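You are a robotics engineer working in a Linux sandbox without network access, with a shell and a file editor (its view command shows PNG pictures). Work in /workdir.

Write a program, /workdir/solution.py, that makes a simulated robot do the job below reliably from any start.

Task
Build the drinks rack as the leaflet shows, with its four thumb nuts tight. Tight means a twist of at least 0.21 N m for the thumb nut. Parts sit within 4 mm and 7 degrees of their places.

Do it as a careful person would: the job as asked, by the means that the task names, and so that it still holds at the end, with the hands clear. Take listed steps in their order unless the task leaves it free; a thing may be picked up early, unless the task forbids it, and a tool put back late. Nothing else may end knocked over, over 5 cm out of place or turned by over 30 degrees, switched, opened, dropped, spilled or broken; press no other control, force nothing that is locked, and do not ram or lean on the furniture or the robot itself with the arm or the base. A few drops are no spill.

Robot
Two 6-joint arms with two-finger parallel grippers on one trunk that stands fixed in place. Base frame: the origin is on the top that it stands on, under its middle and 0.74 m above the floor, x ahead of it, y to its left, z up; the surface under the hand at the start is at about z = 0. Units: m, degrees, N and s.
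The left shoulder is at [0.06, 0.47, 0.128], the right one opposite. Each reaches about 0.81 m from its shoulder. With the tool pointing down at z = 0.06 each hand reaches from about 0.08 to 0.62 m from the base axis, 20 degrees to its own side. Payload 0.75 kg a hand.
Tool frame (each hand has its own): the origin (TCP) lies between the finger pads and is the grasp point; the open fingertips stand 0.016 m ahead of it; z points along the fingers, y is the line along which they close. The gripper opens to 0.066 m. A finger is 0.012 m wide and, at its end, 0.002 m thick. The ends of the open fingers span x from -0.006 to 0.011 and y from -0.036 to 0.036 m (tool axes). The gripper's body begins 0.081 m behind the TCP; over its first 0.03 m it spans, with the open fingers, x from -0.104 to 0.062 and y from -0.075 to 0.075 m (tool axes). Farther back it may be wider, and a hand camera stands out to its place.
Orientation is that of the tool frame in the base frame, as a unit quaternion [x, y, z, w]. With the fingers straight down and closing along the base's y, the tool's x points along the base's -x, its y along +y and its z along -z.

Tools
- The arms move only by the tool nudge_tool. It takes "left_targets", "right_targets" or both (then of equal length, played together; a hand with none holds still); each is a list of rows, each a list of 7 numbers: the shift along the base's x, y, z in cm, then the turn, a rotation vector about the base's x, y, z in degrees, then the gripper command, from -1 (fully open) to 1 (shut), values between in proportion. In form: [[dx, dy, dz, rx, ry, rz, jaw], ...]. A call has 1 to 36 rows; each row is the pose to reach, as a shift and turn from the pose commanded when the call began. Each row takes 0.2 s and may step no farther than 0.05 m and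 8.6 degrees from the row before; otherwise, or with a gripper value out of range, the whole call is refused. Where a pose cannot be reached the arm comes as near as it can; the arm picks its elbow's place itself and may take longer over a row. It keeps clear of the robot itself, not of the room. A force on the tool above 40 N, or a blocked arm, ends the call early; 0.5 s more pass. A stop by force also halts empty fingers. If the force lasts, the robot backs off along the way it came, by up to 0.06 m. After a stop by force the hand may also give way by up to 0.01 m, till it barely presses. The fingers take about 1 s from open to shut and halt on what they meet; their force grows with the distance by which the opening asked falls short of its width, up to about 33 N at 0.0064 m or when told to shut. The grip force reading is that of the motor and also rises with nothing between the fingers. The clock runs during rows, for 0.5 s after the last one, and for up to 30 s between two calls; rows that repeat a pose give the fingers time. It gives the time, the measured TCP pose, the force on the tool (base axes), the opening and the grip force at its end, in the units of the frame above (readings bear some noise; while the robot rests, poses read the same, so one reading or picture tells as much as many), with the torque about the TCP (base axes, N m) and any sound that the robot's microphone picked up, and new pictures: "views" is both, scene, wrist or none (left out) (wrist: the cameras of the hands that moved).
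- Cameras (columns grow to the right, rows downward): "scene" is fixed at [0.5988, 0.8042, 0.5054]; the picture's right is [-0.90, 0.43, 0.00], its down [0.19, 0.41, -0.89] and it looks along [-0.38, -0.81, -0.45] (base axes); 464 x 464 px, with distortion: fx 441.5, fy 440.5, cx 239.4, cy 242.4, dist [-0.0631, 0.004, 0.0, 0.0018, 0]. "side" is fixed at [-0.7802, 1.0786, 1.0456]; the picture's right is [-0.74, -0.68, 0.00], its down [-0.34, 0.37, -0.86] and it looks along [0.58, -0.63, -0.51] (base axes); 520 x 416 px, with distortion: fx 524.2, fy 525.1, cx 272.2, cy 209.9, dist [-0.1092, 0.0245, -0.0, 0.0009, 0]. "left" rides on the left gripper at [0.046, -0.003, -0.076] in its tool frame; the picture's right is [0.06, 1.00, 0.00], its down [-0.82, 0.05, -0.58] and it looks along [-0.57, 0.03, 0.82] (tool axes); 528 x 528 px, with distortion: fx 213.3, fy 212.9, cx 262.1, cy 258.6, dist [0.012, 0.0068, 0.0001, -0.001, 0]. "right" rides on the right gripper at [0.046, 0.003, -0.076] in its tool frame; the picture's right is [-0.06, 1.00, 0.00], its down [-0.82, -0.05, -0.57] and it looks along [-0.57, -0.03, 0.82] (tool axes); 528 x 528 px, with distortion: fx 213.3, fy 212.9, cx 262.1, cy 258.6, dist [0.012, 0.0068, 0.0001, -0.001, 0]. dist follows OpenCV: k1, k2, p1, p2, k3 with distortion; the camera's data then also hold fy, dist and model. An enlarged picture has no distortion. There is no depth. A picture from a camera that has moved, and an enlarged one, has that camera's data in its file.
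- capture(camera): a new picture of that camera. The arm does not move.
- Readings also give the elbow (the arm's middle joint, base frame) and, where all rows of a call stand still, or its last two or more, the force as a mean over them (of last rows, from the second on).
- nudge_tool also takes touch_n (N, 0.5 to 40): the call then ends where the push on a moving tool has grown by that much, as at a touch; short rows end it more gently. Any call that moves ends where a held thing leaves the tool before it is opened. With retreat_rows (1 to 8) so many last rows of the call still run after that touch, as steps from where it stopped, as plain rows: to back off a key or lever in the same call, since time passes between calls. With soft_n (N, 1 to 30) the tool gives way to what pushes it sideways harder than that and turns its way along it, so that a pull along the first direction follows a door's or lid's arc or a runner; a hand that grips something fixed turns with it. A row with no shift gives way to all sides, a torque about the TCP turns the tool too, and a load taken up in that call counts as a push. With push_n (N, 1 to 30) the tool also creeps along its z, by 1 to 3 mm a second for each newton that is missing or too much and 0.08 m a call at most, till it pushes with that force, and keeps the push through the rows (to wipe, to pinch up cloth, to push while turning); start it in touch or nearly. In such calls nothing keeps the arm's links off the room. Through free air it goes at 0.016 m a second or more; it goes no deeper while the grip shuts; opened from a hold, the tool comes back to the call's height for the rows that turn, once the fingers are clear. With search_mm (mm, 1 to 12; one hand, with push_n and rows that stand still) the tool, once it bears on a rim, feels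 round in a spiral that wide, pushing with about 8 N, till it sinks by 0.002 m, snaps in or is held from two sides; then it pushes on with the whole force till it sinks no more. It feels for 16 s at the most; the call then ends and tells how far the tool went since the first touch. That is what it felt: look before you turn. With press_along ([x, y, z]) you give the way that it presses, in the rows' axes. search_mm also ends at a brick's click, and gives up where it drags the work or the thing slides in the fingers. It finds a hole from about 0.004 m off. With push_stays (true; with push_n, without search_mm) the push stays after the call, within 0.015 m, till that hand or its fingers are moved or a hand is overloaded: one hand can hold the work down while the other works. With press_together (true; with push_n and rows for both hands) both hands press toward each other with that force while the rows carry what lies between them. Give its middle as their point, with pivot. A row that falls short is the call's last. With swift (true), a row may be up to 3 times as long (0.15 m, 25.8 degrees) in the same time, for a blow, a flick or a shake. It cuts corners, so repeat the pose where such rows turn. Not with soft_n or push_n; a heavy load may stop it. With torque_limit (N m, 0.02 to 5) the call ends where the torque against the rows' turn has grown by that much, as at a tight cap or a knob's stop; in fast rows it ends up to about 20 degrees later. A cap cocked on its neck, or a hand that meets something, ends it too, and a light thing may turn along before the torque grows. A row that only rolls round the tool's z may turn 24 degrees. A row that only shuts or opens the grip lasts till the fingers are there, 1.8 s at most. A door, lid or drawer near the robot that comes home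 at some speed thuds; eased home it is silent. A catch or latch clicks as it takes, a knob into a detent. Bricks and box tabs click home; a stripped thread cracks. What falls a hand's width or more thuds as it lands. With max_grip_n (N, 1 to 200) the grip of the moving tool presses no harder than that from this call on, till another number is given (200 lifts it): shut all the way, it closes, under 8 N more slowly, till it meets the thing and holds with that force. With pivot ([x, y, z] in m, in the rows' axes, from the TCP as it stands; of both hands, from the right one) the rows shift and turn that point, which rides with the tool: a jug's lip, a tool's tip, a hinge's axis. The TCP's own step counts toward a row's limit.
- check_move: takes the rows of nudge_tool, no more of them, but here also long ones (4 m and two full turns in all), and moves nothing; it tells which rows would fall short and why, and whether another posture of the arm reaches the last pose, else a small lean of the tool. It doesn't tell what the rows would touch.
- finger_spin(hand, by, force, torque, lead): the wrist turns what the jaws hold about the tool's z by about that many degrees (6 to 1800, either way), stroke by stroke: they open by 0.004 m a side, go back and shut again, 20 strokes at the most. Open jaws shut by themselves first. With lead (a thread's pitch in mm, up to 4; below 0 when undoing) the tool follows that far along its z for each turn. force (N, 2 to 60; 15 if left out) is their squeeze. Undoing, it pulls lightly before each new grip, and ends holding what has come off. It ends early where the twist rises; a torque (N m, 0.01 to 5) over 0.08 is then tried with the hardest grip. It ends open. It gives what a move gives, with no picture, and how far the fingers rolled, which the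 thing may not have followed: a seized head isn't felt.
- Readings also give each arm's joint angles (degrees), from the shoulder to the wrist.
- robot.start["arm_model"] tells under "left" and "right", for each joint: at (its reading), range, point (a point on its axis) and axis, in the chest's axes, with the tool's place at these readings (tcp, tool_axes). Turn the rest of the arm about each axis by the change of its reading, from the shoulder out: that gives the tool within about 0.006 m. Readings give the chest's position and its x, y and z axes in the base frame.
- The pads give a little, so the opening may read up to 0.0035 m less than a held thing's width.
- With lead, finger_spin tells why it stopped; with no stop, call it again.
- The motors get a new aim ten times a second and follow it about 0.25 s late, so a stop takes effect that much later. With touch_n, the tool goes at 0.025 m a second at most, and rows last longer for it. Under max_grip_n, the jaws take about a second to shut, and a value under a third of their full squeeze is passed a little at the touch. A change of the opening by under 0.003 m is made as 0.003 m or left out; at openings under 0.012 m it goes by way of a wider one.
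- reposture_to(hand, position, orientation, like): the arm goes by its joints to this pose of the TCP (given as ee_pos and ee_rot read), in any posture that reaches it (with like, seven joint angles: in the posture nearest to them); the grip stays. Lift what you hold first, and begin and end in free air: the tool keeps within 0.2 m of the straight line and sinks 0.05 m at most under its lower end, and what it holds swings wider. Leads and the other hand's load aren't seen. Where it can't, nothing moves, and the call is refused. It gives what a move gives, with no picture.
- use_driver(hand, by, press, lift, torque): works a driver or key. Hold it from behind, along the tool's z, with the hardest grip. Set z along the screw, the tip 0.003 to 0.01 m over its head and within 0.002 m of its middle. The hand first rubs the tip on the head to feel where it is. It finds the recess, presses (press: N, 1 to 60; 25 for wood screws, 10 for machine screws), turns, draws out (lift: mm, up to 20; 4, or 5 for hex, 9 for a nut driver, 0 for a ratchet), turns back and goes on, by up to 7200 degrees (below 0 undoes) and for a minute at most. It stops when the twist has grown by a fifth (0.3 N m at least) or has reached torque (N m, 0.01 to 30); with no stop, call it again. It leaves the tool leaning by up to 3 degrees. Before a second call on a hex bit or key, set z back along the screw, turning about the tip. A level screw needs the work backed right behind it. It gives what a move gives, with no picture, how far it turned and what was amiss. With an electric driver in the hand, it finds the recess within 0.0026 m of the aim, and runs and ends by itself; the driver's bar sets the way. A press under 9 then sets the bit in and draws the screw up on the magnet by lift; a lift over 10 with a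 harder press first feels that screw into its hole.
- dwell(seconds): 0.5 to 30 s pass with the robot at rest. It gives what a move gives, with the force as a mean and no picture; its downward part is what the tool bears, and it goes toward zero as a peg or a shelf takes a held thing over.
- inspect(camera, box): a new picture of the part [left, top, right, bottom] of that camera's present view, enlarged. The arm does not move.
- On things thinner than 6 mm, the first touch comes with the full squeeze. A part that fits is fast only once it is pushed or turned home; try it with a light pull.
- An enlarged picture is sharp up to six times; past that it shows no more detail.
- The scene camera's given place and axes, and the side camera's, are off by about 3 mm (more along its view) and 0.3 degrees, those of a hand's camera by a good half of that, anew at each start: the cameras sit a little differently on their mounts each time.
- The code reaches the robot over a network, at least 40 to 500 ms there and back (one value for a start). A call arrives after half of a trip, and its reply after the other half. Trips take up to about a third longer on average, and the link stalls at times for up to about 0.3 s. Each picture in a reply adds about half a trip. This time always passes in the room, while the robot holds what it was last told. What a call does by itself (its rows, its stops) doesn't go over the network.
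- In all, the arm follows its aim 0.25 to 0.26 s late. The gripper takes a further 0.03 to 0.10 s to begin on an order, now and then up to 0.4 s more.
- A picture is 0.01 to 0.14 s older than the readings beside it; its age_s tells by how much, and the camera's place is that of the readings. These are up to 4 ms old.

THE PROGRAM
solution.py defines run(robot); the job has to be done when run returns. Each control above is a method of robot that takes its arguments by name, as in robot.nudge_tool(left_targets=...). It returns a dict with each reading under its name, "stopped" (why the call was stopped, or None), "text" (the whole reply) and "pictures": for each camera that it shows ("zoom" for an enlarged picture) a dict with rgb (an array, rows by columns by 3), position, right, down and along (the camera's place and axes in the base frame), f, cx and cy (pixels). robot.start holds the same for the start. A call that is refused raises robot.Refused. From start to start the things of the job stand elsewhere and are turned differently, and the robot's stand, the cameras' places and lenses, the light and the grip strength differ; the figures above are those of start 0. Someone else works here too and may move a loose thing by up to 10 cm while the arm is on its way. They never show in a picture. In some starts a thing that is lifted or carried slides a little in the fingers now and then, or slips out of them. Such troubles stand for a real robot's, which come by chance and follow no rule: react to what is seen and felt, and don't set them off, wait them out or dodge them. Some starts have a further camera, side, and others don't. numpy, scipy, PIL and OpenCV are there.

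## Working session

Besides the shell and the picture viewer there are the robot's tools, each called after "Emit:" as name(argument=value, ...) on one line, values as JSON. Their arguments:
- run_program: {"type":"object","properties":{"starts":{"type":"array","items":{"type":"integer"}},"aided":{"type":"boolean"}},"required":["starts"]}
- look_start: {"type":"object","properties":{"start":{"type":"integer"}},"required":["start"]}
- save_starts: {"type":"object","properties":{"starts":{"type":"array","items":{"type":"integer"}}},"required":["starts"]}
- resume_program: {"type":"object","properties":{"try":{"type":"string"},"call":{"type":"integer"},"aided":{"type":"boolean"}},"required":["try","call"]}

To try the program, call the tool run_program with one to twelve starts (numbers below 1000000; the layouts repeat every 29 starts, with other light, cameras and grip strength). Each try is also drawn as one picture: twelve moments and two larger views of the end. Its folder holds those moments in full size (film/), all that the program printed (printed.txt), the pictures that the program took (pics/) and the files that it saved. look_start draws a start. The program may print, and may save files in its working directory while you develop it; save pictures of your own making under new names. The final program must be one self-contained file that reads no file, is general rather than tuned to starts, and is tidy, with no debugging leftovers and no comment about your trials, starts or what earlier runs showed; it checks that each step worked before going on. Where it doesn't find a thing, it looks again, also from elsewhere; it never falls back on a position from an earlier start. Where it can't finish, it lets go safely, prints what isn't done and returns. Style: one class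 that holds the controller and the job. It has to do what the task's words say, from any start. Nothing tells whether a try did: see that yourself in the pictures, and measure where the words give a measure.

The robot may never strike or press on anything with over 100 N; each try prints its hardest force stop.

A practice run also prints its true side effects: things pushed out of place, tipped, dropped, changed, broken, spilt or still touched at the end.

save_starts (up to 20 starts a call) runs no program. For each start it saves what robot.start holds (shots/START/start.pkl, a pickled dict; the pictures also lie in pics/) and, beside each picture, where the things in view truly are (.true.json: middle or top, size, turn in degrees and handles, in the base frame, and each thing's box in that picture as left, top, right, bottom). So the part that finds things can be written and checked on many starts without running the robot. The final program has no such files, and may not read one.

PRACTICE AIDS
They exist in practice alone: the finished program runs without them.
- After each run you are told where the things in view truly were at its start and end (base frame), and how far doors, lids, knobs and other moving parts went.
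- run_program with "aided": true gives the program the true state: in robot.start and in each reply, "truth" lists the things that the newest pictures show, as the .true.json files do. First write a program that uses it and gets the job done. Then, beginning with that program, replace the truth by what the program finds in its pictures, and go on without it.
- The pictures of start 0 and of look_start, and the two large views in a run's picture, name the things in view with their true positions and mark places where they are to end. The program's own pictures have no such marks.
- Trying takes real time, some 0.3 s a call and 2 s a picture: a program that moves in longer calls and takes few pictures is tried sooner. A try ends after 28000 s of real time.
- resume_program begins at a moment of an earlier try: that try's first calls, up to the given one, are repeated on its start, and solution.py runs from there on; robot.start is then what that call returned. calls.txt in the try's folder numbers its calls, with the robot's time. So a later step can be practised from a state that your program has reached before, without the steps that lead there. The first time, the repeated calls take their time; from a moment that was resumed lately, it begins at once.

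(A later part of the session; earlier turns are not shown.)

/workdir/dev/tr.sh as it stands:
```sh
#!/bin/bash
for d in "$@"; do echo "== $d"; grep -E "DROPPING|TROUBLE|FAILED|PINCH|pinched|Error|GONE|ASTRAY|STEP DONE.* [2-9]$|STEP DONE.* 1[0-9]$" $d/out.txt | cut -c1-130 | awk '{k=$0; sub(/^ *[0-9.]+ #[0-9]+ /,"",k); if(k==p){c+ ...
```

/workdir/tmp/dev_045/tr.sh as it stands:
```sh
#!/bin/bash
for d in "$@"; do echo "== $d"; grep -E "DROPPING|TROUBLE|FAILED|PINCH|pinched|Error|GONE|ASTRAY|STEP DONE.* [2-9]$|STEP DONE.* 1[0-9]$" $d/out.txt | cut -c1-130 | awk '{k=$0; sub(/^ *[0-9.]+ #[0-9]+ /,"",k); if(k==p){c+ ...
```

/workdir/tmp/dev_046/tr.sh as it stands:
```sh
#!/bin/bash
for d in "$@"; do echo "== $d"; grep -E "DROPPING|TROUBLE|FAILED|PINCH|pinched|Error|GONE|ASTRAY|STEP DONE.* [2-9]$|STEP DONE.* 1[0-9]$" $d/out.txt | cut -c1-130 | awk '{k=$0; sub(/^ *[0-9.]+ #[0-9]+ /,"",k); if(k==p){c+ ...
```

Emit:
run_program(starts=[108,109,110,111,112,113,114,115,116,117])

```text
start 108: the program ran to its end; ended at 756 s after 408 calls; force stops 0; side effects: none; picture: runs/047_start108/film.png
truly, at the start (base frame, m): upper deck middle [0.365, 0.23, 0.015], turned 0.0 degrees; rack post middle [0.495, -0.303, 0.091], turned -90.0 degrees; bay divider middle [0.295, -0.312, 0.033], turned -90.0 degrees; rack post middle [0.495, -0.361, 0.091], turned -90.0 degrees; bay divider middle [0.295, -0.364, 0.033], turned -90.0 degrees; rack post middle [0.495, -0.419, 0.091], turned -90.0 degrees; bay divider middle [0.295, -0.416, 0.033], turned -90.0 degrees; rack post middle [0.495, -0.477, 0.091], turned -90.0 degrees; bay divider middle [0.295, -0.468, 0.033], turned -90.0 degrees; red bay tag middle [0.218, -0.373, 0.015], turned 120.0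 degrees; orange bay tag middle [0.075, -0.148, 0.015], turned 147.0 degrees; yellow bay tag middle [0.215, 0.122, 0.015], turned -29.0 degrees; green bay tag middle [0.117, 0.104, 0.015], turned 47.0 degrees; blue bay tag middle [0.094, -0.284, 0.015], turned -28.0 degrees; purple bay tag middle [0.452, -0.257, 0.015], turned 42.0 degrees; drinks sign middle [0.405, -0.39, 0.038], turned -90.0 degrees
truly, at the end (base frame, m): upper deck middle [0.365, 0.23, 0.015], turned 0.0 degrees; rack post middle [0.416, 0.08, 0.101], turned 0.0 degrees; bay divider middle [0.295, -0.312, 0.033], turned -90.0 degrees; rack post middle [0.304, -0.21, 0.101], turned -90.0 degrees; bay divider middle [0.295, -0.364, 0.033], turned -90.0 degrees; rack post middle [0.416, -0.21, 0.101], turned -90.0 degrees; bay divider middle [0.362, -0.108, 0.043], turned -90.0 degrees; rack post middle [0.304, 0.08, 0.101], turned 0.0 degrees; bay divider middle [0.362, -0.022, 0.043], turned -90.0 degrees; red bay tag middle [0.218, -0.373, 0.015], turned 120.0 degrees; orange bay tag middle [0.075, -0.148, 0.015], turned 147.0 degrees; yellow bay tag middle [0.215, 0.122, 0.015], turned -29.0 degrees; green bay tag middle [0.296, 0.021, 0.033], turned 90.0 degrees; blue bay tag middle [0.297, -0.065, 0.033], turned -90.0 degrees; purple bay tag middle [0.297, -0.151, 0.033], turned -90.0 degrees; drinks sign middle [0.405, -0.39, 0.038], turned -90.0 degrees
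Trying again: the blue does not sit in its place.
Trying again: the deck is out of reach.
Trying again: the deck is out of reach.
Trying again: the deck is out of reach.
Trying again: the deck is out of reach.
Trying again: the deck is out of reach.
Trying again: the deck is out of reach.
Trying again: the deck is out of reach.
Trying again: the deck is out of reach.
Trying again: the deck is out of reach.
Trying again: the deck is out of reach.
Trying again: the deck is out of reach.
Trying again: the deck is out of reach.
Trying again: the deck is out of reach.
Trying again: the deck is out of reach.
Not done: deck on the base, nut on the deck, nut on the deck, nut on the deck, nut on the deck, sign on the deck, divider on the deck, divider on the deck, red on the deck, orange on the deck, yellow on the deck, check on the deck.

start 109: the program ran to its end; ended at 2335 s after 1377 calls; force stops 0; side effects: none; picture: runs/047_start109/film.png
truly, at the start (base frame, m): upper deck middle [0.363, 0.297, 0.015], turned 3.0 degrees; rack post middle [0.445, -0.253, 0.091], turned -90.0 degrees; bay divider middle [0.245, -0.262, 0.033], turned -90.0 degrees; rack post middle [0.445, -0.311, 0.091], turned -90.0 degrees; bay divider middle [0.245, -0.314, 0.033], turned -90.0 degrees; rack post middle [0.445, -0.369, 0.091], turned -90.0 degrees; bay divider middle [0.245, -0.366, 0.033], turned -90.0 degrees; rack post middle [0.445, -0.427, 0.091], turned -90.0 degrees; bay divider middle [0.245, -0.418, 0.033], turned -90.0 degrees; red bay tag middle [0.431, 0.094, 0.015], turned 108.0 degrees; orange bay tag middle [0.085, 0.004, 0.015], turned 178.0 degrees; yellow bay tag middle [0.086, 0.16, 0.015], turned 126.0 degrees; green bay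 tag middle [0.115, -0.128, 0.015], turned -132.0 degrees; blue bay tag middle [0.016, -0.323, 0.015], turned -60.0 degrees; purple bay tag middle [0.18, 0.041, 0.015], turned 110.0 degrees; drinks sign middle [0.355, -0.34, 0.038], turned -90.0 degrees
truly, at the end (base frame, m): upper deck middle [0.311, -0.014, 0.169], turned -90.0 degrees; rack post middle [0.366, 0.13, 0.101], turned 0.0 degrees; bay divider middle [0.312, 0.029, 0.197], turned -90.0 degrees; rack post middle [0.255, 0.131, 0.101], turned 0.0 degrees; bay divider middle [0.313, -0.057, 0.197], turned -89.0 degrees; rack post middle [0.254, -0.16, 0.101], turned -2.0 degrees; bay divider middle [0.311, -0.058, 0.043], turned -90.0 degrees; rack post middle [0.366, -0.16, 0.101], turned -91.0 degrees; bay divider middle [0.312, 0.028, 0.043], turned -90.0 degrees; red bay tag middle [0.247, 0.072, 0.187], turned 90.0 degrees; orange bay tag middle [0.247, -0.014, 0.187], turned -90.0 degrees; yellow bay tag middle [0.247, -0.1, 0.187], turned 90.0 degrees; green bay tag middle [0.247, 0.071, 0.033], turned -90.0 degrees; blue bay tag middle [0.247, -0.015, 0.033], turned -90.0 degrees; purple bay tag middle [0.246, -0.101, 0.033], turned 90.0 degrees; drinks sign middle [0.377, -0.014, 0.202], turned -90.0 degrees
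The rack is built.

start 110: the program ran to its end; ended at 2601 s after 1432 calls; force stops 0; side effects: none; picture: runs/047_start110/film.png
truly, at the start (base frame, m): upper deck middle [0.441, 0.311, 0.015], turned 0.0 degrees; rack post middle [0.495, -0.253, 0.091], turned -90.0 degrees; bay divider middle [0.295, -0.262, 0.033], turned -90.0 degrees; rack post middle [0.495, -0.311, 0.091], turned -90.0 degrees; bay divider middle [0.295, -0.314, 0.033], turned -90.0 degrees; rack post middle [0.495, -0.369, 0.091], turned -90.0 degrees; bay divider middle [0.295, -0.366, 0.033], turned -90.0 degrees; rack post middle [0.495, -0.427, 0.091], turned -90.0 degrees; bay divider middle [0.295, -0.418, 0.033], turned -90.0 degrees; red bay tag middle [0.197, -0.063, 0.015], turned 71.0 degrees; orange bay tag middle [0.128, 0.035, 0.015], turned 39.0 degrees; yellow bay tag middle [0.234, 0.386, 0.015], turned 0.0 degrees; green bay tag middle [0.246, 0.02, 0.015], turned 45.0 degrees; blue bay tag middle [0.147, -0.121, 0.015], turned 78.0 degrees; purple bay tag middle [0.482, -0.034, 0.015], turned 141.0 degrees; drinks sign middle [0.405, -0.34, 0.038], turned -90.0 degrees
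truly, at the end (base frame, m): upper deck middle [0.36, -0.014, 0.169], turned -90.0 degrees; rack post middle [0.304, 0.13, 0.101], turned 0.0 degrees; bay divider middle [0.362, -0.057, 0.197], turned -90.0 degrees; rack post middle [0.415, 0.131, 0.101], turned 90.0 degrees; bay divider middle [0.362, 0.029, 0.197], turned 90.0 degrees; rack post middle [0.303, -0.16, 0.101], turned -1.0 degrees; bay divider middle [0.361, -0.058, 0.043], turned -90.0 degrees; rack post middle [0.416, -0.16, 0.101], turned -92.0 degrees; bay divider middle [0.362, 0.028, 0.043], turned -90.0 degrees; red bay tag middle [0.297, 0.073, 0.187], turned 90.0 degrees; orange bay tag middle [0.297, -0.013, 0.187], turned -90.0 degrees; yellow bay tag middle [0.297, -0.099, 0.187], turned 90.0 degrees; green bay tag middle [0.297, 0.072, 0.033], turned 90.0 degrees; blue bay tag middle [0.296, -0.015, 0.033], turned 90.0 degrees; purple bay tag middle [0.296, -0.1, 0.033], turned 90.0 degrees; drinks sign middle [0.424, -0.014, 0.202], turned -90.0 degrees
Trying again: the deck is not where it was.
Trying again: there is no clear way.
Trying again: the orange slipped out of the fingers.
The rack is built.

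start 111: the program ran to its end; ended at 2185 s after 1292 calls; force stops 0; side effects: none; picture: runs/047_start111/film.png
truly, at the start (base frame, m): upper deck middle [0.09, 0.261, 0.015], turned 172.0 degrees; rack post middle [0.445, -0.303, 0.091], turned -90.0 degrees; bay divider middle [0.245, -0.312, 0.033], turned -90.0 degrees; rack post middle [0.445, -0.361, 0.091], turned -90.0 degrees; bay divider middle [0.245, -0.364, 0.033], turned -90.0 degrees; rack post middle [0.445, -0.419, 0.091], turned -90.0 degrees; bay divider middle [0.245, -0.416, 0.033], turned -90.0 degrees; rack post middle [0.445, -0.477, 0.091], turned -90.0 degrees; bay divider middle [0.245, -0.468, 0.033], turned -90.0 degrees; red bay tag middle [0.424, -0.125, 0.015], turned -126.0 degrees; orange bay tag middle [0.311, 0.212, 0.015], turned -106.0 degrees; yellow bay tag middle [0.136, -0.168, 0.015], turned 150.0 degrees; green bay tag middle [0.31, 0.366, 0.015], turned -39.0 degrees; blue bay tag middle [0.45, -0.008, 0.015], turned 135.0 degrees; purple bay tag middle [0.126, -0.044, 0.015], turned -172.0 degrees; drinks sign middle [0.355, -0.39, 0.038], turned -90.0 degrees
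truly, at the end (base frame, m): upper deck middle [0.31, -0.066, 0.169], turned -90.0 degrees; rack post middle [0.254, -0.21, 0.101], turned -2.0 degrees; bay divider middle [0.313, -0.109, 0.197], turned -89.0 degrees; rack post middle [0.366, -0.21, 0.101], turned -91.0 degrees; bay divider middle [0.312, -0.023, 0.197], turned -89.0 degrees; rack post middle [0.254, 0.08, 0.101], turned -1.0 degrees; bay divider middle [0.312, -0.108, 0.043], turned -90.0 degrees; rack post middle [0.366, 0.08, 0.101], turned -1.0 degrees; bay divider middle [0.312, -0.022, 0.043], turned -90.0 degrees; red bay tag middle [0.247, 0.02, 0.187], turned -90.0 degrees; orange bay tag middle [0.248, -0.066, 0.187], turned -90.0 degrees; yellow bay tag middle [0.248, -0.152, 0.187], turned 91.0 degrees; green bay tag middle [0.248, 0.021, 0.033], turned -90.0 degrees; blue bay tag middle [0.247, -0.065, 0.033], turned 90.0 degrees; purple bay tag middle [0.247, -0.151, 0.033], turned -90.0 degrees; drinks sign middle [0.374, -0.066, 0.202], turned -89.0 degrees
Trying again: the nut is not where it was.
The rack is built.

start 112: the program ran to its end; ended at 2338 s after 1288 calls; force stops 0; side effects: none; picture: runs/047_start112/film.png
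truly, at the start (base frame, m): upper deck middle [0.415, 0.252, 0.015], turned -5.0 degrees; rack post middle [0.495, -0.303, 0.091], turned -90.0 degrees; bay divider middle [0.295, -0.312, 0.033], turned -90.0 degrees; rack post middle [0.495, -0.361, 0.091], turned -90.0 degrees; bay divider middle [0.295, -0.364, 0.033], turned -90.0 degrees; rack post middle [0.495, -0.419, 0.091], turned -90.0 degrees; bay divider middle [0.295, -0.416, 0.033], turned -90.0 degrees; rack post middle [0.495, -0.477, 0.091], turned -90.0 degrees; bay divider middle [0.295, -0.468, 0.033], turned -90.0 degrees; red bay tag middle [0.203, -0.111, 0.015], turned -134.0 degrees; orange bay tag middle [0.207, -0.034, 0.015], turned 124.0 degrees; yellow bay tag middle [0.486, 0.03, 0.015], turned 1.0 degrees; green bay tag middle [0.152, 0.206, 0.015], turned -80.0 degrees; blue bay tag middle [0.218, -0.511, 0.015], turned -158.0 degrees; purple bay tag middle [0.227, -0.187, 0.015], turned -37.0 degrees; drinks sign middle [0.405, -0.39, 0.038], turned -90.0 degrees
truly, at the end (base frame, m): upper deck middle [0.36, -0.064, 0.169], turned -90.0 degrees; rack post middle [0.416, 0.08, 0.101], turned 88.0 degrees; bay divider middle [0.362, -0.021, 0.197], turned -90.0 degrees; rack post middle [0.304, -0.21, 0.101], turned -2.0 degrees; bay divider middle [0.363, -0.107, 0.197], turned -89.0 degrees; rack post middle [0.304, 0.081, 0.101], turned -1.0 degrees; bay divider middle [0.362, -0.108, 0.043], turned -90.0 degrees; rack post middle [0.416, -0.21, 0.101], turned -92.0 degrees; bay divider middle [0.362, -0.022, 0.043], turned -90.0 degrees; red bay tag middle [0.297, 0.021, 0.187], turned -90.0 degrees; orange bay tag middle [0.298, -0.064, 0.187], turned 90.0 degrees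; yellow bay tag middle [0.297, -0.15, 0.187], turned -89.0 degrees; green bay tag middle [0.297, 0.022, 0.033], turned -90.0 degrees; blue bay tag middle [0.297, -0.064, 0.033], turned -90.0 degrees; purple bay tag middle [0.297, -0.151, 0.033], turned -90.0 degrees; drinks sign middle [0.424, -0.064, 0.202], turned -89.0 degrees
The rack is built.

start 113: the program ran to its end; ended at 2201 s after 1352 calls; force stops 0; side effects: none; picture: runs/047_start113/film.png
truly, at the start (base frame, m): upper deck middle [0.32, 0.241, 0.015], turned -2.0 degrees; rack post middle [0.445, -0.303, 0.091], turned -90.0 degrees; bay divider middle [0.245, -0.312, 0.033], turned -90.0 degrees; rack post middle [0.445, -0.361, 0.091], turned -90.0 degrees; bay divider middle [0.245, -0.364, 0.033], turned -90.0 degrees; rack post middle [0.445, -0.419, 0.091], turned -90.0 degrees; bay divider middle [0.245, -0.416, 0.033], turned -90.0 degrees; rack post middle [0.445, -0.477, 0.091], turned -90.0 degrees; bay divider middle [0.245, -0.468, 0.033], turned -90.0 degrees; red bay tag middle [0.335, 0.131, 0.015], turned 2.0 degrees; orange bay tag middle [0.159, 0.015, 0.015], turned 33.0 degrees; yellow bay tag middle [0.102, 0.059, 0.015], turned -12.0 degrees; green bay tag middle [0.217, 0.358, 0.015], turned 75.0 degrees; blue bay tag middle [0.43, -0.113, 0.015], turned -125.0 degrees; purple bay tag middle [0.18, -0.113, 0.015], turned -42.0 degrees; drinks sign middle [0.355, -0.39, 0.038], turned -90.0 degrees
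truly, at the end (base frame, m): upper deck middle [0.311, -0.064, 0.169], turned -90.0 degrees; rack post middle [0.254, -0.21, 0.101], turned -2.0 degrees; bay divider middle [0.313, -0.107, 0.197], turned -90.0 degrees; rack post middle [0.366, -0.21, 0.101], turned -92.0 degrees; bay divider middle [0.313, -0.022, 0.197], turned -90.0 degrees; rack post middle [0.254, 0.08, 0.101], turned -1.0 degrees; bay divider middle [0.312, -0.107, 0.043], turned -90.0 degrees; rack post middle [0.366, 0.08, 0.101], turned -1.0 degrees; bay divider middle [0.312, -0.021, 0.043], turned -90.0 degrees; red bay tag middle [0.248, 0.022, 0.187], turned 90.0 degrees; orange bay tag middle [0.248, -0.064, 0.187], turned -90.0 degrees; yellow bay tag middle [0.247, -0.15, 0.187], turned -90.0 degrees; green bay tag middle [0.246, 0.022, 0.033], turned 90.0 degrees; blue bay tag middle [0.247, -0.064, 0.033], turned -90.0 degrees; purple bay tag middle [0.246, -0.151, 0.033], turned -90.0 degrees; drinks sign middle [0.375, -0.065, 0.202], turned -90.0 degrees
Trying again: there is no clear way.
Trying again: there is no clear way.
The rack is built.

start 114: the program ran to its end; ended at 2148 s after 1267 calls; force stops 0; side effects: none; picture: runs/047_start114/film.png
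truly, at the start (base frame, m): upper deck middle [0.388, 0.294, 0.015], turned 0.0 degrees; rack post middle [0.495, -0.253, 0.091], turned -90.0 degrees; bay divider middle [0.295, -0.262, 0.033], turned -90.0 degrees; rack post middle [0.495, -0.311, 0.091], turned -90.0 degrees; bay divider middle [0.295, -0.314, 0.033], turned -90.0 degrees; rack post middle [0.495, -0.369, 0.091], turned -90.0 degrees; bay divider middle [0.295, -0.366, 0.033], turned -90.0 degrees; rack post middle [0.495, -0.427, 0.091], turned -90.0 degrees; bay divider middle [0.295, -0.418, 0.033], turned -90.0 degrees; red bay tag middle [0.195, 0.096, 0.015], turned -23.0 degrees; orange bay tag middle [0.217, 0.032, 0.015], turned -107.0 degrees; yellow bay tag middle [0.216, -0.251, 0.015], turned 20.0 degrees; green bay tag middle [0.19, 0.312, 0.015], turned 23.0 degrees; blue bay tag middle [0.492, -0.124, 0.015], turned -17.0 degrees; purple bay tag middle [0.19, -0.083, 0.015], turned -22.0 degrees; drinks sign middle [0.405, -0.34, 0.038], turned -90.0 degrees
truly, at the end (base frame, m): upper deck middle [0.361, -0.015, 0.169], turned -90.0 degrees; rack post middle [0.416, 0.13, 0.101], turned -2.0 degrees; bay divider middle [0.363, 0.028, 0.197], turned 90.0 degrees; rack post middle [0.305, 0.13, 0.101], turned -1.0 degrees; bay divider middle [0.363, -0.058, 0.197], turned -90.0 degrees; rack post middle [0.304, -0.16, 0.101], turned -2.0 degrees; bay divider middle [0.362, -0.058, 0.043], turned -90.0 degrees; rack post middle [0.416, -0.16, 0.101], turned -92.0 degrees; bay divider middle [0.362, 0.028, 0.043], turned -90.0 degrees; red bay tag middle [0.299, 0.071, 0.187], turned 90.0 degrees; orange bay tag middle [0.299, -0.015, 0.187], turned -89.0 degrees; yellow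 bay tag middle [0.298, -0.101, 0.187], turned 90.0 degrees; green bay tag middle [0.298, 0.071, 0.033], turned -90.0 degrees; blue bay tag middle [0.297, -0.015, 0.033], turned 90.0 degrees; purple bay tag middle [0.297, -0.1, 0.033], turned -90.0 degrees; drinks sign middle [0.425, -0.016, 0.202], turned -90.0 degrees
Trying again: the nut is not where it was.
The rack is built.

start 115: the program ran to its end; ended at 2016 s after 1286 calls; force stops 0; side effects: none; picture: runs/047_start115/film.png
truly, at the start (base frame, m): upper deck middle [0.278, 0.233, 0.015], turned -177.0 degrees; rack post middle [0.445, -0.303, 0.091], turned -90.0 degrees; bay divider middle [0.245, -0.312, 0.033], turned -90.0 degrees; rack post middle [0.445, -0.361, 0.091], turned -90.0 degrees; bay divider middle [0.245, -0.364, 0.033], turned -90.0 degrees; rack post middle [0.445, -0.419, 0.091], turned -90.0 degrees; bay divider middle [0.245, -0.416, 0.033], turned -90.0 degrees; rack post middle [0.445, -0.477, 0.091], turned -90.0 degrees; bay divider middle [0.245, -0.468, 0.033], turned -90.0 degrees; red bay tag middle [0.155, 0.004, 0.015], turned 70.0 degrees; orange bay tag middle [0.08, -0.328, 0.015], turned -11.0 degrees; yellow bay tag middle [0.137, -0.055, 0.015], turned 121.0 degrees; green bay tag middle [0.128, 0.122, 0.015], turned 171.0 degrees; blue bay tag middle [0.196, -0.187, 0.015], turned 46.0 degrees; purple bay tag middle [0.208, -0.061, 0.015], turned 112.0 degrees; drinks sign middle [0.355, -0.39, 0.038], turned -90.0 degrees
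truly, at the end (base frame, m): upper deck middle [0.31, -0.065, 0.169], turned -90.0 degrees; rack post middle [0.254, -0.209, 0.101], turned -2.0 degrees; bay divider middle [0.313, -0.108, 0.197], turned -90.0 degrees; rack post middle [0.366, 0.08, 0.101], turned -1.0 degrees; bay divider middle [0.312, -0.022, 0.197], turned -90.0 degrees; rack post middle [0.366, -0.209, 0.101], turned -90.0 degrees; bay divider middle [0.312, -0.108, 0.043], turned -90.0 degrees; rack post middle [0.254, 0.08, 0.101], turned 0.0 degrees; bay divider middle [0.312, -0.021, 0.043], turned -90.0 degrees; red bay tag middle [0.247, 0.021, 0.187], turned 90.0 degrees; orange bay tag middle [0.247, -0.065, 0.187], turned 90.0 degrees; yellow bay tag middle [0.248, -0.151, 0.187], turned 90.0 degrees; green bay tag middle [0.247, 0.022, 0.033], turned 90.0 degrees; blue bay tag middle [0.247, -0.064, 0.033], turned 89.0 degrees; purple bay tag middle [0.247, -0.151, 0.033], turned 90.0 degrees; drinks sign middle [0.374, -0.065, 0.202], turned -90.0 degrees
The rack is built.

start 116: the program ran to its end; ended at 2338 s after 1332 calls; force stops 0; side effects: none; picture: runs/047_start116/film.png
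truly, at the start (base frame, m): upper deck middle [0.365, 0.23, 0.015], turned 0.0 degrees; rack post middle [0.495, -0.303, 0.091], turned -90.0 degrees; bay divider middle [0.295, -0.312, 0.033], turned -90.0 degrees; rack post middle [0.495, -0.361, 0.091], turned -90.0 degrees; bay divider middle [0.295, -0.364, 0.033], turned -90.0 degrees; rack post middle [0.495, -0.419, 0.091], turned -90.0 degrees; bay divider middle [0.295, -0.416, 0.033], turned -90.0 degrees; rack post middle [0.495, -0.477, 0.091], turned -90.0 degrees; bay divider middle [0.295, -0.468, 0.033], turned -90.0 degrees; red bay tag middle [0.126, -0.125, 0.015], turned 159.0 degrees; orange bay tag middle [0.482, -0.112, 0.015], turned -145.0 degrees; yellow bay tag middle [0.227, -0.018, 0.015], turned 105.0 degrees; green bay tag middle [0.064, 0.087, 0.015], turned 23.0 degrees; blue bay tag middle [0.51, -0.172, 0.015], turned -69.0 degrees; purple bay tag middle [0.119, -0.259, 0.015], turned 146.0 degrees; drinks sign middle [0.405, -0.39, 0.038], turned -90.0 degrees
truly, at the end (base frame, m): upper deck middle [0.36, -0.065, 0.169], turned -90.0 degrees; rack post middle [0.416, 0.08, 0.101], turned 89.0 degrees; bay divider middle [0.362, -0.022, 0.197], turned -90.0 degrees; rack post middle [0.304, -0.209, 0.101], turned -2.0 degrees; bay divider middle [0.361, -0.105, 0.197], turned -90.0 degrees; rack post middle [0.304, 0.08, 0.101], turned 0.0 degrees; bay divider middle [0.362, -0.108, 0.043], turned -90.0 degrees; rack post middle [0.416, -0.209, 0.101], turned -90.0 degrees; bay divider middle [0.362, -0.022, 0.043], turned -90.0 degrees; red bay tag middle [0.297, 0.021, 0.187], turned 90.0 degrees; orange bay tag middle [0.297, -0.065, 0.187], turned -90.0 degrees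; yellow bay tag middle [0.297, -0.151, 0.187], turned -90.0 degrees; green bay tag middle [0.297, 0.022, 0.033], turned 90.0 degrees; blue bay tag middle [0.297, -0.064, 0.033], turned -90.0 degrees; purple bay tag middle [0.297, -0.151, 0.033], turned 90.0 degrees; drinks sign middle [0.424, -0.065, 0.202], turned -90.0 degrees
Trying again: the deck slipped out of the fingers.
The rack is built.

start 117: the program ran to its end; ended at 2436 s after 1400 calls; force stops 0; side effects: none; picture: runs/047_start117/film.png
truly, at the start (base frame, m): upper deck middle [0.354, 0.259, 0.015], turned -2.0 degrees; rack post middle [0.495, -0.253, 0.091], turned -90.0 degrees; bay divider middle [0.295, -0.262, 0.033], turned -90.0 degrees; rack post middle [0.495, -0.311, 0.091], turned -90.0 degrees; bay divider middle [0.295, -0.314, 0.033], turned -90.0 degrees; rack post middle [0.495, -0.369, 0.091], turned -90.0 degrees; bay divider middle [0.295, -0.366, 0.033], turned -90.0 degrees; rack post middle [0.495, -0.427, 0.091], turned -90.0 degrees; bay divider middle [0.295, -0.418, 0.033], turned -90.0 degrees; red bay tag middle [0.499, -0.127, 0.015], turned 140.0 degrees; orange bay tag middle [0.476, 0.129, 0.015], turned 36.0 degrees; yellow bay tag middle [0.213, -0.037, 0.015], turned -84.0 degrees; green bay tag middle [0.471, 0.075, 0.015], turned 52.0 degrees; blue bay tag middle [0.126, 0.002, 0.015], turned 57.0 degrees; purple bay tag middle [0.239, -0.12, 0.015], turned 140.0 degrees; drinks sign middle [0.405, -0.34, 0.038], turned -90.0 degrees
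truly, at the end (base frame, m): upper deck middle [0.361, -0.015, 0.169], turned -90.0 degrees; rack post middle [0.304, -0.16, 0.101], turned -2.0 degrees; bay divider middle [0.362, 0.028, 0.197], turned 90.0 degrees; rack post middle [0.416, 0.13, 0.101], turned 89.0 degrees; bay divider middle [0.362, -0.058, 0.197], turned -90.0 degrees; rack post middle [0.304, 0.13, 0.101], turned -1.0 degrees; bay divider middle [0.362, -0.058, 0.043], turned -90.0 degrees; rack post middle [0.416, -0.16, 0.101], turned -92.0 degrees; bay divider middle [0.361, 0.028, 0.043], turned -90.0 degrees; red bay tag middle [0.297, 0.071, 0.187], turned -90.0 degrees; orange bay tag middle [0.298, -0.016, 0.187], turned -90.0 degrees; yellow bay tag middle [0.298, -0.101, 0.187], turned 90.0 degrees; green bay tag middle [0.297, 0.071, 0.033], turned 90.0 degrees; blue bay tag middle [0.297, -0.015, 0.033], turned 90.0 degrees; purple bay tag middle [0.296, -0.101, 0.033], turned 90.0 degrees; drinks sign middle [0.425, -0.015, 0.202], turned -90.0 degrees
The rack is built.
```

```bash
cd /workdir; dev/tr.sh runs/047* | cut -c1-150; cat dev/nuts.py; python3 dev/nuts.py runs/047* 2>&1 | cut -c1-200 | head -60
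```

```text
== runs/047_start108
 245.2 #136 TROUBLE the blue does not sit in its place
 721.7 #407 TROUBLE the deck is out of reach
      x14
== runs/047_start109
== runs/047_start110
 650.9 #397 TROUBLE the deck is not where it was
2059.5 #1139 TROUBLE there is no clear way
== runs/047_start111
1182.0 #701 TROUBLE the nut is not where it was
== runs/047_start112
== runs/047_start113
1543.6 #951 TROUBLE there is no clear way
1559.3 #963 PINCH nut right 20 0.028 1.1 [ 0.14 -0.09  0.  ]
1568.8 #970   pinched 0.0272 [ 0.78  1.77 -1.05  0.12 -0.05 -0.11]
2005.0 #1238 TROUBLE there is no clear way
== runs/047_start114
1498.4 #889 TROUBLE the nut is not where it was
== runs/047_start115
== runs/047_start116
== runs/047_start117
import re,sys,numpy as np
for d in sys.argv[1:]:
    o=None; print(d)
    for l in open(d+'/out.txt'):
        m=re.match(r'\s*([\d.]+) #(\d+)\s+(.*)',l)
        if not m: continue
        r=m[3]; v=lambda:np.array(re.search(r'\[([^]]*)\]',r)[1].split(),float)
        if r.startswith('PLAN'):
            if o: print(o+last)
            o=f' #{m[2]} {r.split()[2][0]} {np.round(np.array(re.findall(r"\[([^]]*)\]",r)[1].split(),float))[:2]} short' if r.split()[1]=='nut' else None; last=''
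        elif o is None: continue
        elif r.startswith('short'): o+=f' {v()[2]:.1f}'
        elif r.startswith('placed'): o+=f' placed {6+v()[2]:.1f} h'
        elif r.startswith('SCREW'): o+=f' {float(r.split()[2]):.1f}'
        elif r.startswith('twist'):
            last=f' -> {r.split()[2]}'
        elif r.startswith('TROUBLE'): o+=last+' <'+r[8:38]+'>'; last=''
    if o: print(o[:300]+last)
runs/047_start108
runs/047_start109
 #450 l [366. 128.] short -1.8 placed 4.0 h 4.0 3.3 2.3 1.6 0.7 -0.0 -0.8 -1.6 -> 0.339
 #605 l [253. 129.] short 1.6 placed 4.1 h 4.4 3.6 2.6 1.9 1.3 0.6 -0.3 -1.1 -1.4 -1.6 -> 0.317
 #781 r [ 362. -163.] short 3.9 -1.9 placed 4.1 h 4.1 3.4 2.7 1.9 1.1 0.2 -0.7 -1.4 -1.7 -> 0.359
 #975 l [140.  30.] short -1.1 placed 4.6 h
 #999 r [ 250. -162.] short -1.6 placed 4.2 h 4.3 3.7 2.9 2.0 1.2 0.5 -0.3 -1.2 -> 0.325
runs/047_start110
 #439 l [409. 136.] short -2.4 placed 4.5 h 4.6 3.9 3.1 2.3 1.6 0.6 -0.1 -0.9 -1.1 -> 0.334
 #580 l [297. 136.] short -0.8 placed 4.8 h 5.3 4.6 3.8 2.8 2.1 1.3 0.5 -0.2 -0.5 -> 0.33
 #723 r [ 412. -153.] short -3.1 placed 4.1 h 3.9 3.0 2.1 1.6 0.6 -0.1 -0.9 -1.8 -> 0.329
 #907 l [170.  -0.] short -1.7 placed 4.2 h
 #930 r [ 299. -154.] short -1.7 placed 3.8 h 3.8 3.2 2.4 1.6 0.8 -0.1 -0.8 -1.8 -> 0.329
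runs/047_start111
 #419 l [361.  86.] short -1.9 placed 5.5 h 5.6 4.8 3.9 3.2 2.3 1.6 0.7 -0.1 -> 0.328
 #546 l [249.  84.] short -1.2 placed 4.1 h 4.7 4.0 3.1 2.4 1.7 0.8 -0.1 -0.9 -> 0.314
 #699 l [140.  60.] short <the nut is not where it was>
 #704 l [140.  60.] short -1.1 placed 4.7 h
 #726 r [ 365. -205.] short -1.6 placed 4.4 h 4.2 3.7 2.7 1.9 1.1 0.2 -0.7 -1.4 -> 0.332
 #888 l [140.  60.] short -0.1 placed 4.8 h
 #911 r [ 252. -205.] short -1.6 placed 4.4 h 4.1 3.2 2.4 1.7 1.0 0.2 -0.7 -1.5 -> 0.326
runs/047_start112
 #402 l [413.  71.] short -1.5 placed 4.0 h 4.0 3.2 2.5 1.6 0.8 0.1 -0.8 -1.6 -2.1 -> 0.355
 #578 l [301.  71.] short -1.7 placed 4.6 h 4.6 4.0 3.1 2.4 1.4 0.6 -0.3 -0.9 -1.4 -> 0.33
 #738 l [170.  30.] short -0.5 placed 4.8 h
 #759 r [ 412. -221.] short -1.7 placed 5.2 h 5.0 4.1 3.4 2.5 1.5 0.7 0.1 -0.9 -1.3 -> 0.32
 #901 l [170.  30.] short -0.4 placed 4.8 h
 #925 r [ 298. -220.] short -0.5 placed 4.3 h 4.4 3.6 2.8 1.9 1.1 0.3 -0.3 -1.3 -1.7 -> 0.326
runs/047_start113
 #217 l [170. 120.] short -0.7 placed 4.9 h
 #435 l [366.  83.] short -1.9 placed 5.1 h 5.3 4.6 3.7 2.8 2.1 1.4 0.3 -0.5 -0.8 -0.8 -> 0.35
 #601 l [253.  83.] short -0.9 placed 4.8 h 5.1 4.4 3.6 2.9 2.1 1.1 0.4 -0.5 -0.7 -> 0.344
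 #730 l [110. -30.] short 0.6 placed 4.5 h
 #752 r [ 369. -205.] short -2.1 placed 4.6 h 4.8 4.0 3.1 2.4 1.8 0.7 -0.2 -1.0 -1.4 -> 0.315
 #912 l [ 170. -120.] short -1.6 placed 4.5 h
 #938 r [ 258. -206.] short <there is no clear way> 0.4 placed 5.2 h -0.3 placed 5.3 h
 #980 r [ 259. -206.] short -1.4 placed 3.9 h 4.2 3.6 2.9 2.0 1.3 0.8 -0.1 -0.9 -> 0.317
runs/047_start114
 #381 l [422. 130.] short -0.5 placed 4.3 h 4.5 3.8 2.7 2.0 1.3 0.6 -0.2 -1.2 -> 0.348
 #535 l [310. 130.] short -1.3 placed 4.2 h 4.3 3.7 3.1 2.2 1.5 0.6 -0.2 -0.8 -> 0.311
 #690 l [170.  -0.] short -1.2 placed 4.9 h
 #711 r [ 423. -162.] short -1.7 placed 5.6 h 5.3 4.4 3.7 2.7 1.9 1.0 0.1 -0.6 -1.0 -> 0.361
 #862 l [170.  -0.] short -1.0 placed 4.6 h
 #886 r [ 308. -161.] short <the nut is not where it was>
 #895 r [ 310. -162.] short -1.5 placed 4.8 h 4.9 4.0 3.2 2.4 1.6 1.0 0.0 -0.9 -1.1 -> 0.368
runs/047_start115
 #416 l [368.  77.] short -1.5 placed 5.5 h 5.1 4.3 3.5 2.6 1.7 0.9 -0.1 -0.9 -1.2 -> 0.32
 #573 l [256.  78.] short -1.4 placed 4.4 h 4.7 4.0 3.2 2.3 1.5 0.7 -0.1 -0.9 -> 0.317
 #713 l [110.  30.] short -1.5 placed 4.6 h
 #734 r [ 367. -216.] short -1.1 placed 4.7 h 4.6 4.0 3.1 2.4 1.6 0.6 -0.1 -1.0 -1.3 -1.4 -> 0.317
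 #896 l [110.  30.] short -1.5 placed 4.6 h
 #919 r [ 253. -212.] short -1.8 placed 4.3 h 4.3 3.6 2.7 2.1 1.3 0.3 -0.3 -1.2 -1.8 -> 0.32
runs/047_start116
 #461 l [409.  80.] short -1.6 placed 5.1 h 5.1 4.2 3.3 2.4 1.7 0.8 -0.1 -0.8 -> 0.342
 #635 l [297.  80.] short -0.6 placed 4.5 h 4.8 4.0 3.2 2.4 1.7 0.9 0.2 -0.7 -1.1 -> 0.354
 #788 l [170.  -0.] short -0.6 placed 4.5 h
 #809 r [ 412. -209.] short -2.2 placed 5.4 h 4.9 4.0 3.3 2.5 1.8 1.0 0.2 -0.6 -1.1 -> 0.355
 #955 l [170.  -0.] short -2.5 placed 5.0 h
 #979 r [ 299. -209.] short -1.8 placed 4.0 h 4.3 3.5 2.8 2.1 1.5 0.5 -0.2 -1.1 -> 0.311
runs/047_start117
```

```bash
cd /workdir; ls runs/047_start108 | grep state | tr '\n' ' '; grep -E "PLAN|deck" runs/047_start108/out.txt | grep -v REJECT | cut -c1-170 | tail -30; grep -E "PLAN deck" runs/047_start116/out.txt
```

```text
state171.pkl state205.pkl state242.pkl state274.pkl state309.pkl state343.pkl state368.pkl state393.pkl state407.pkl state87.pkl   58.3 #32   pic19 left deck score 0.86 n 617 surprise 0.3 [-0.08  0.07  0.09 -0.01 -0.01  0.01] 
  64.3 #34   pic20 left deck score 0.79 n 257 surprise 0.4 [-0.07  0.13  0.27  0.02 -0.    0.02] 
  76.7 #40   pic23 right deck score 0.94 n 171 surprise 0.9 [-0.04 -0.6   0.84 -0.1  -0.15 -0.14] 
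  82.2 #42   pic24 right deck score 0.85 n 475 surprise 0.4 [-0.31  0.08 -0.06 -0.01 -0.04  0.02] 
  86.5 #44   pic25 right deck score 0.89 n 445 surprise 0.4 [-0.24 -0.03  0.13  0.   -0.04  0.01] 
  91.7 #46   pic26 right deck score 0.81 n 144 surprise 0.3 [-0.06 -0.13 -0.11 -0.01 -0.02  0.02] 
  91.7 #48 PLAN green left left tilt 0 0.012 0.1 False [116.46 101.72  -0.03] [296.97  19.61  17.98]
 155.4 #87 PLAN blue right right tilt -10 0.012 0.3 False [  94.29 -286.65    0.  ] [297.89 -67.    18.02]
 258.9 #139 PLAN blue right right tilt 0 0.012 0.1 False [297.5  -73.4   22.09] [297.55 -68.74  18.03]
 309.6 #171 PLAN purple right right tilt -10 0.036 2.5 False [ 454.39 -261.25   -0.01] [ 297.65 -153.02   18.05]
 366.0 #205 PLAN divider right right tilt 0 0.005 0.1 False [ 294.72 -470.93    7.97] [361.73 -24.98  18.05]
 430.3 #242 PLAN divider right right tilt 0 0.005 0.1 False [ 294.81 -418.54    7.95] [ 361.92 -110.9    18.04]
 487.8 #274 PLAN post right right tilt 40 0.02 2.9 False [ 494.83 -305.69    7.99] [415.73  77.08  18.06]
 545.1 #309 PLAN post right right tilt 20 0.02 0.6 False [ 494.9  -479.62    7.98] [303.68  77.02  18.1 ]
 603.3 #343 PLAN post right right tilt 0 0.02 0.0 False [ 494.81 -421.64    7.97] [ 415.82 -213.05   18.01]
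 646.1 #368 PLAN post right right tilt 0 0.02 0.1 False [ 494.61 -363.72    7.99] [ 303.79 -213.16   18.02]
 721.7 #407 TROUBLE the deck is out of reach
 721.7 #407 TROUBLE the deck is out of reach
 721.7 #407 TROUBLE the deck is out of reach
 721.7 #407 TROUBLE the deck is out of reach
 721.7 #407 TROUBLE the deck is out of reach
 721.7 #407 TROUBLE the deck is out of reach
 721.7 #407 TROUBLE the deck is out of reach
 721.7 #407 TROUBLE the deck is out of reach
 721.7 #407 TROUBLE the deck is out of reach
 721.7 #407 TROUBLE the deck is out of reach
 721.7 #407 TROUBLE the deck is out of reach
 721.7 #407 TROUBLE the deck is out of reach
 721.7 #407 TROUBLE the deck is out of reach
 721.7 #407 TROUBLE the deck is out of reach
 637.6 #384 PLAN deck left left tilt 30 0.012 2.2 False [358.1  230.32   0.07] [354.68 -64.69 152.99]
 701.2 #421 PLAN deck left left tilt 30 0.012 3.6 False [354.03 231.41   0.51] [354.66 -64.56 152.97]
```

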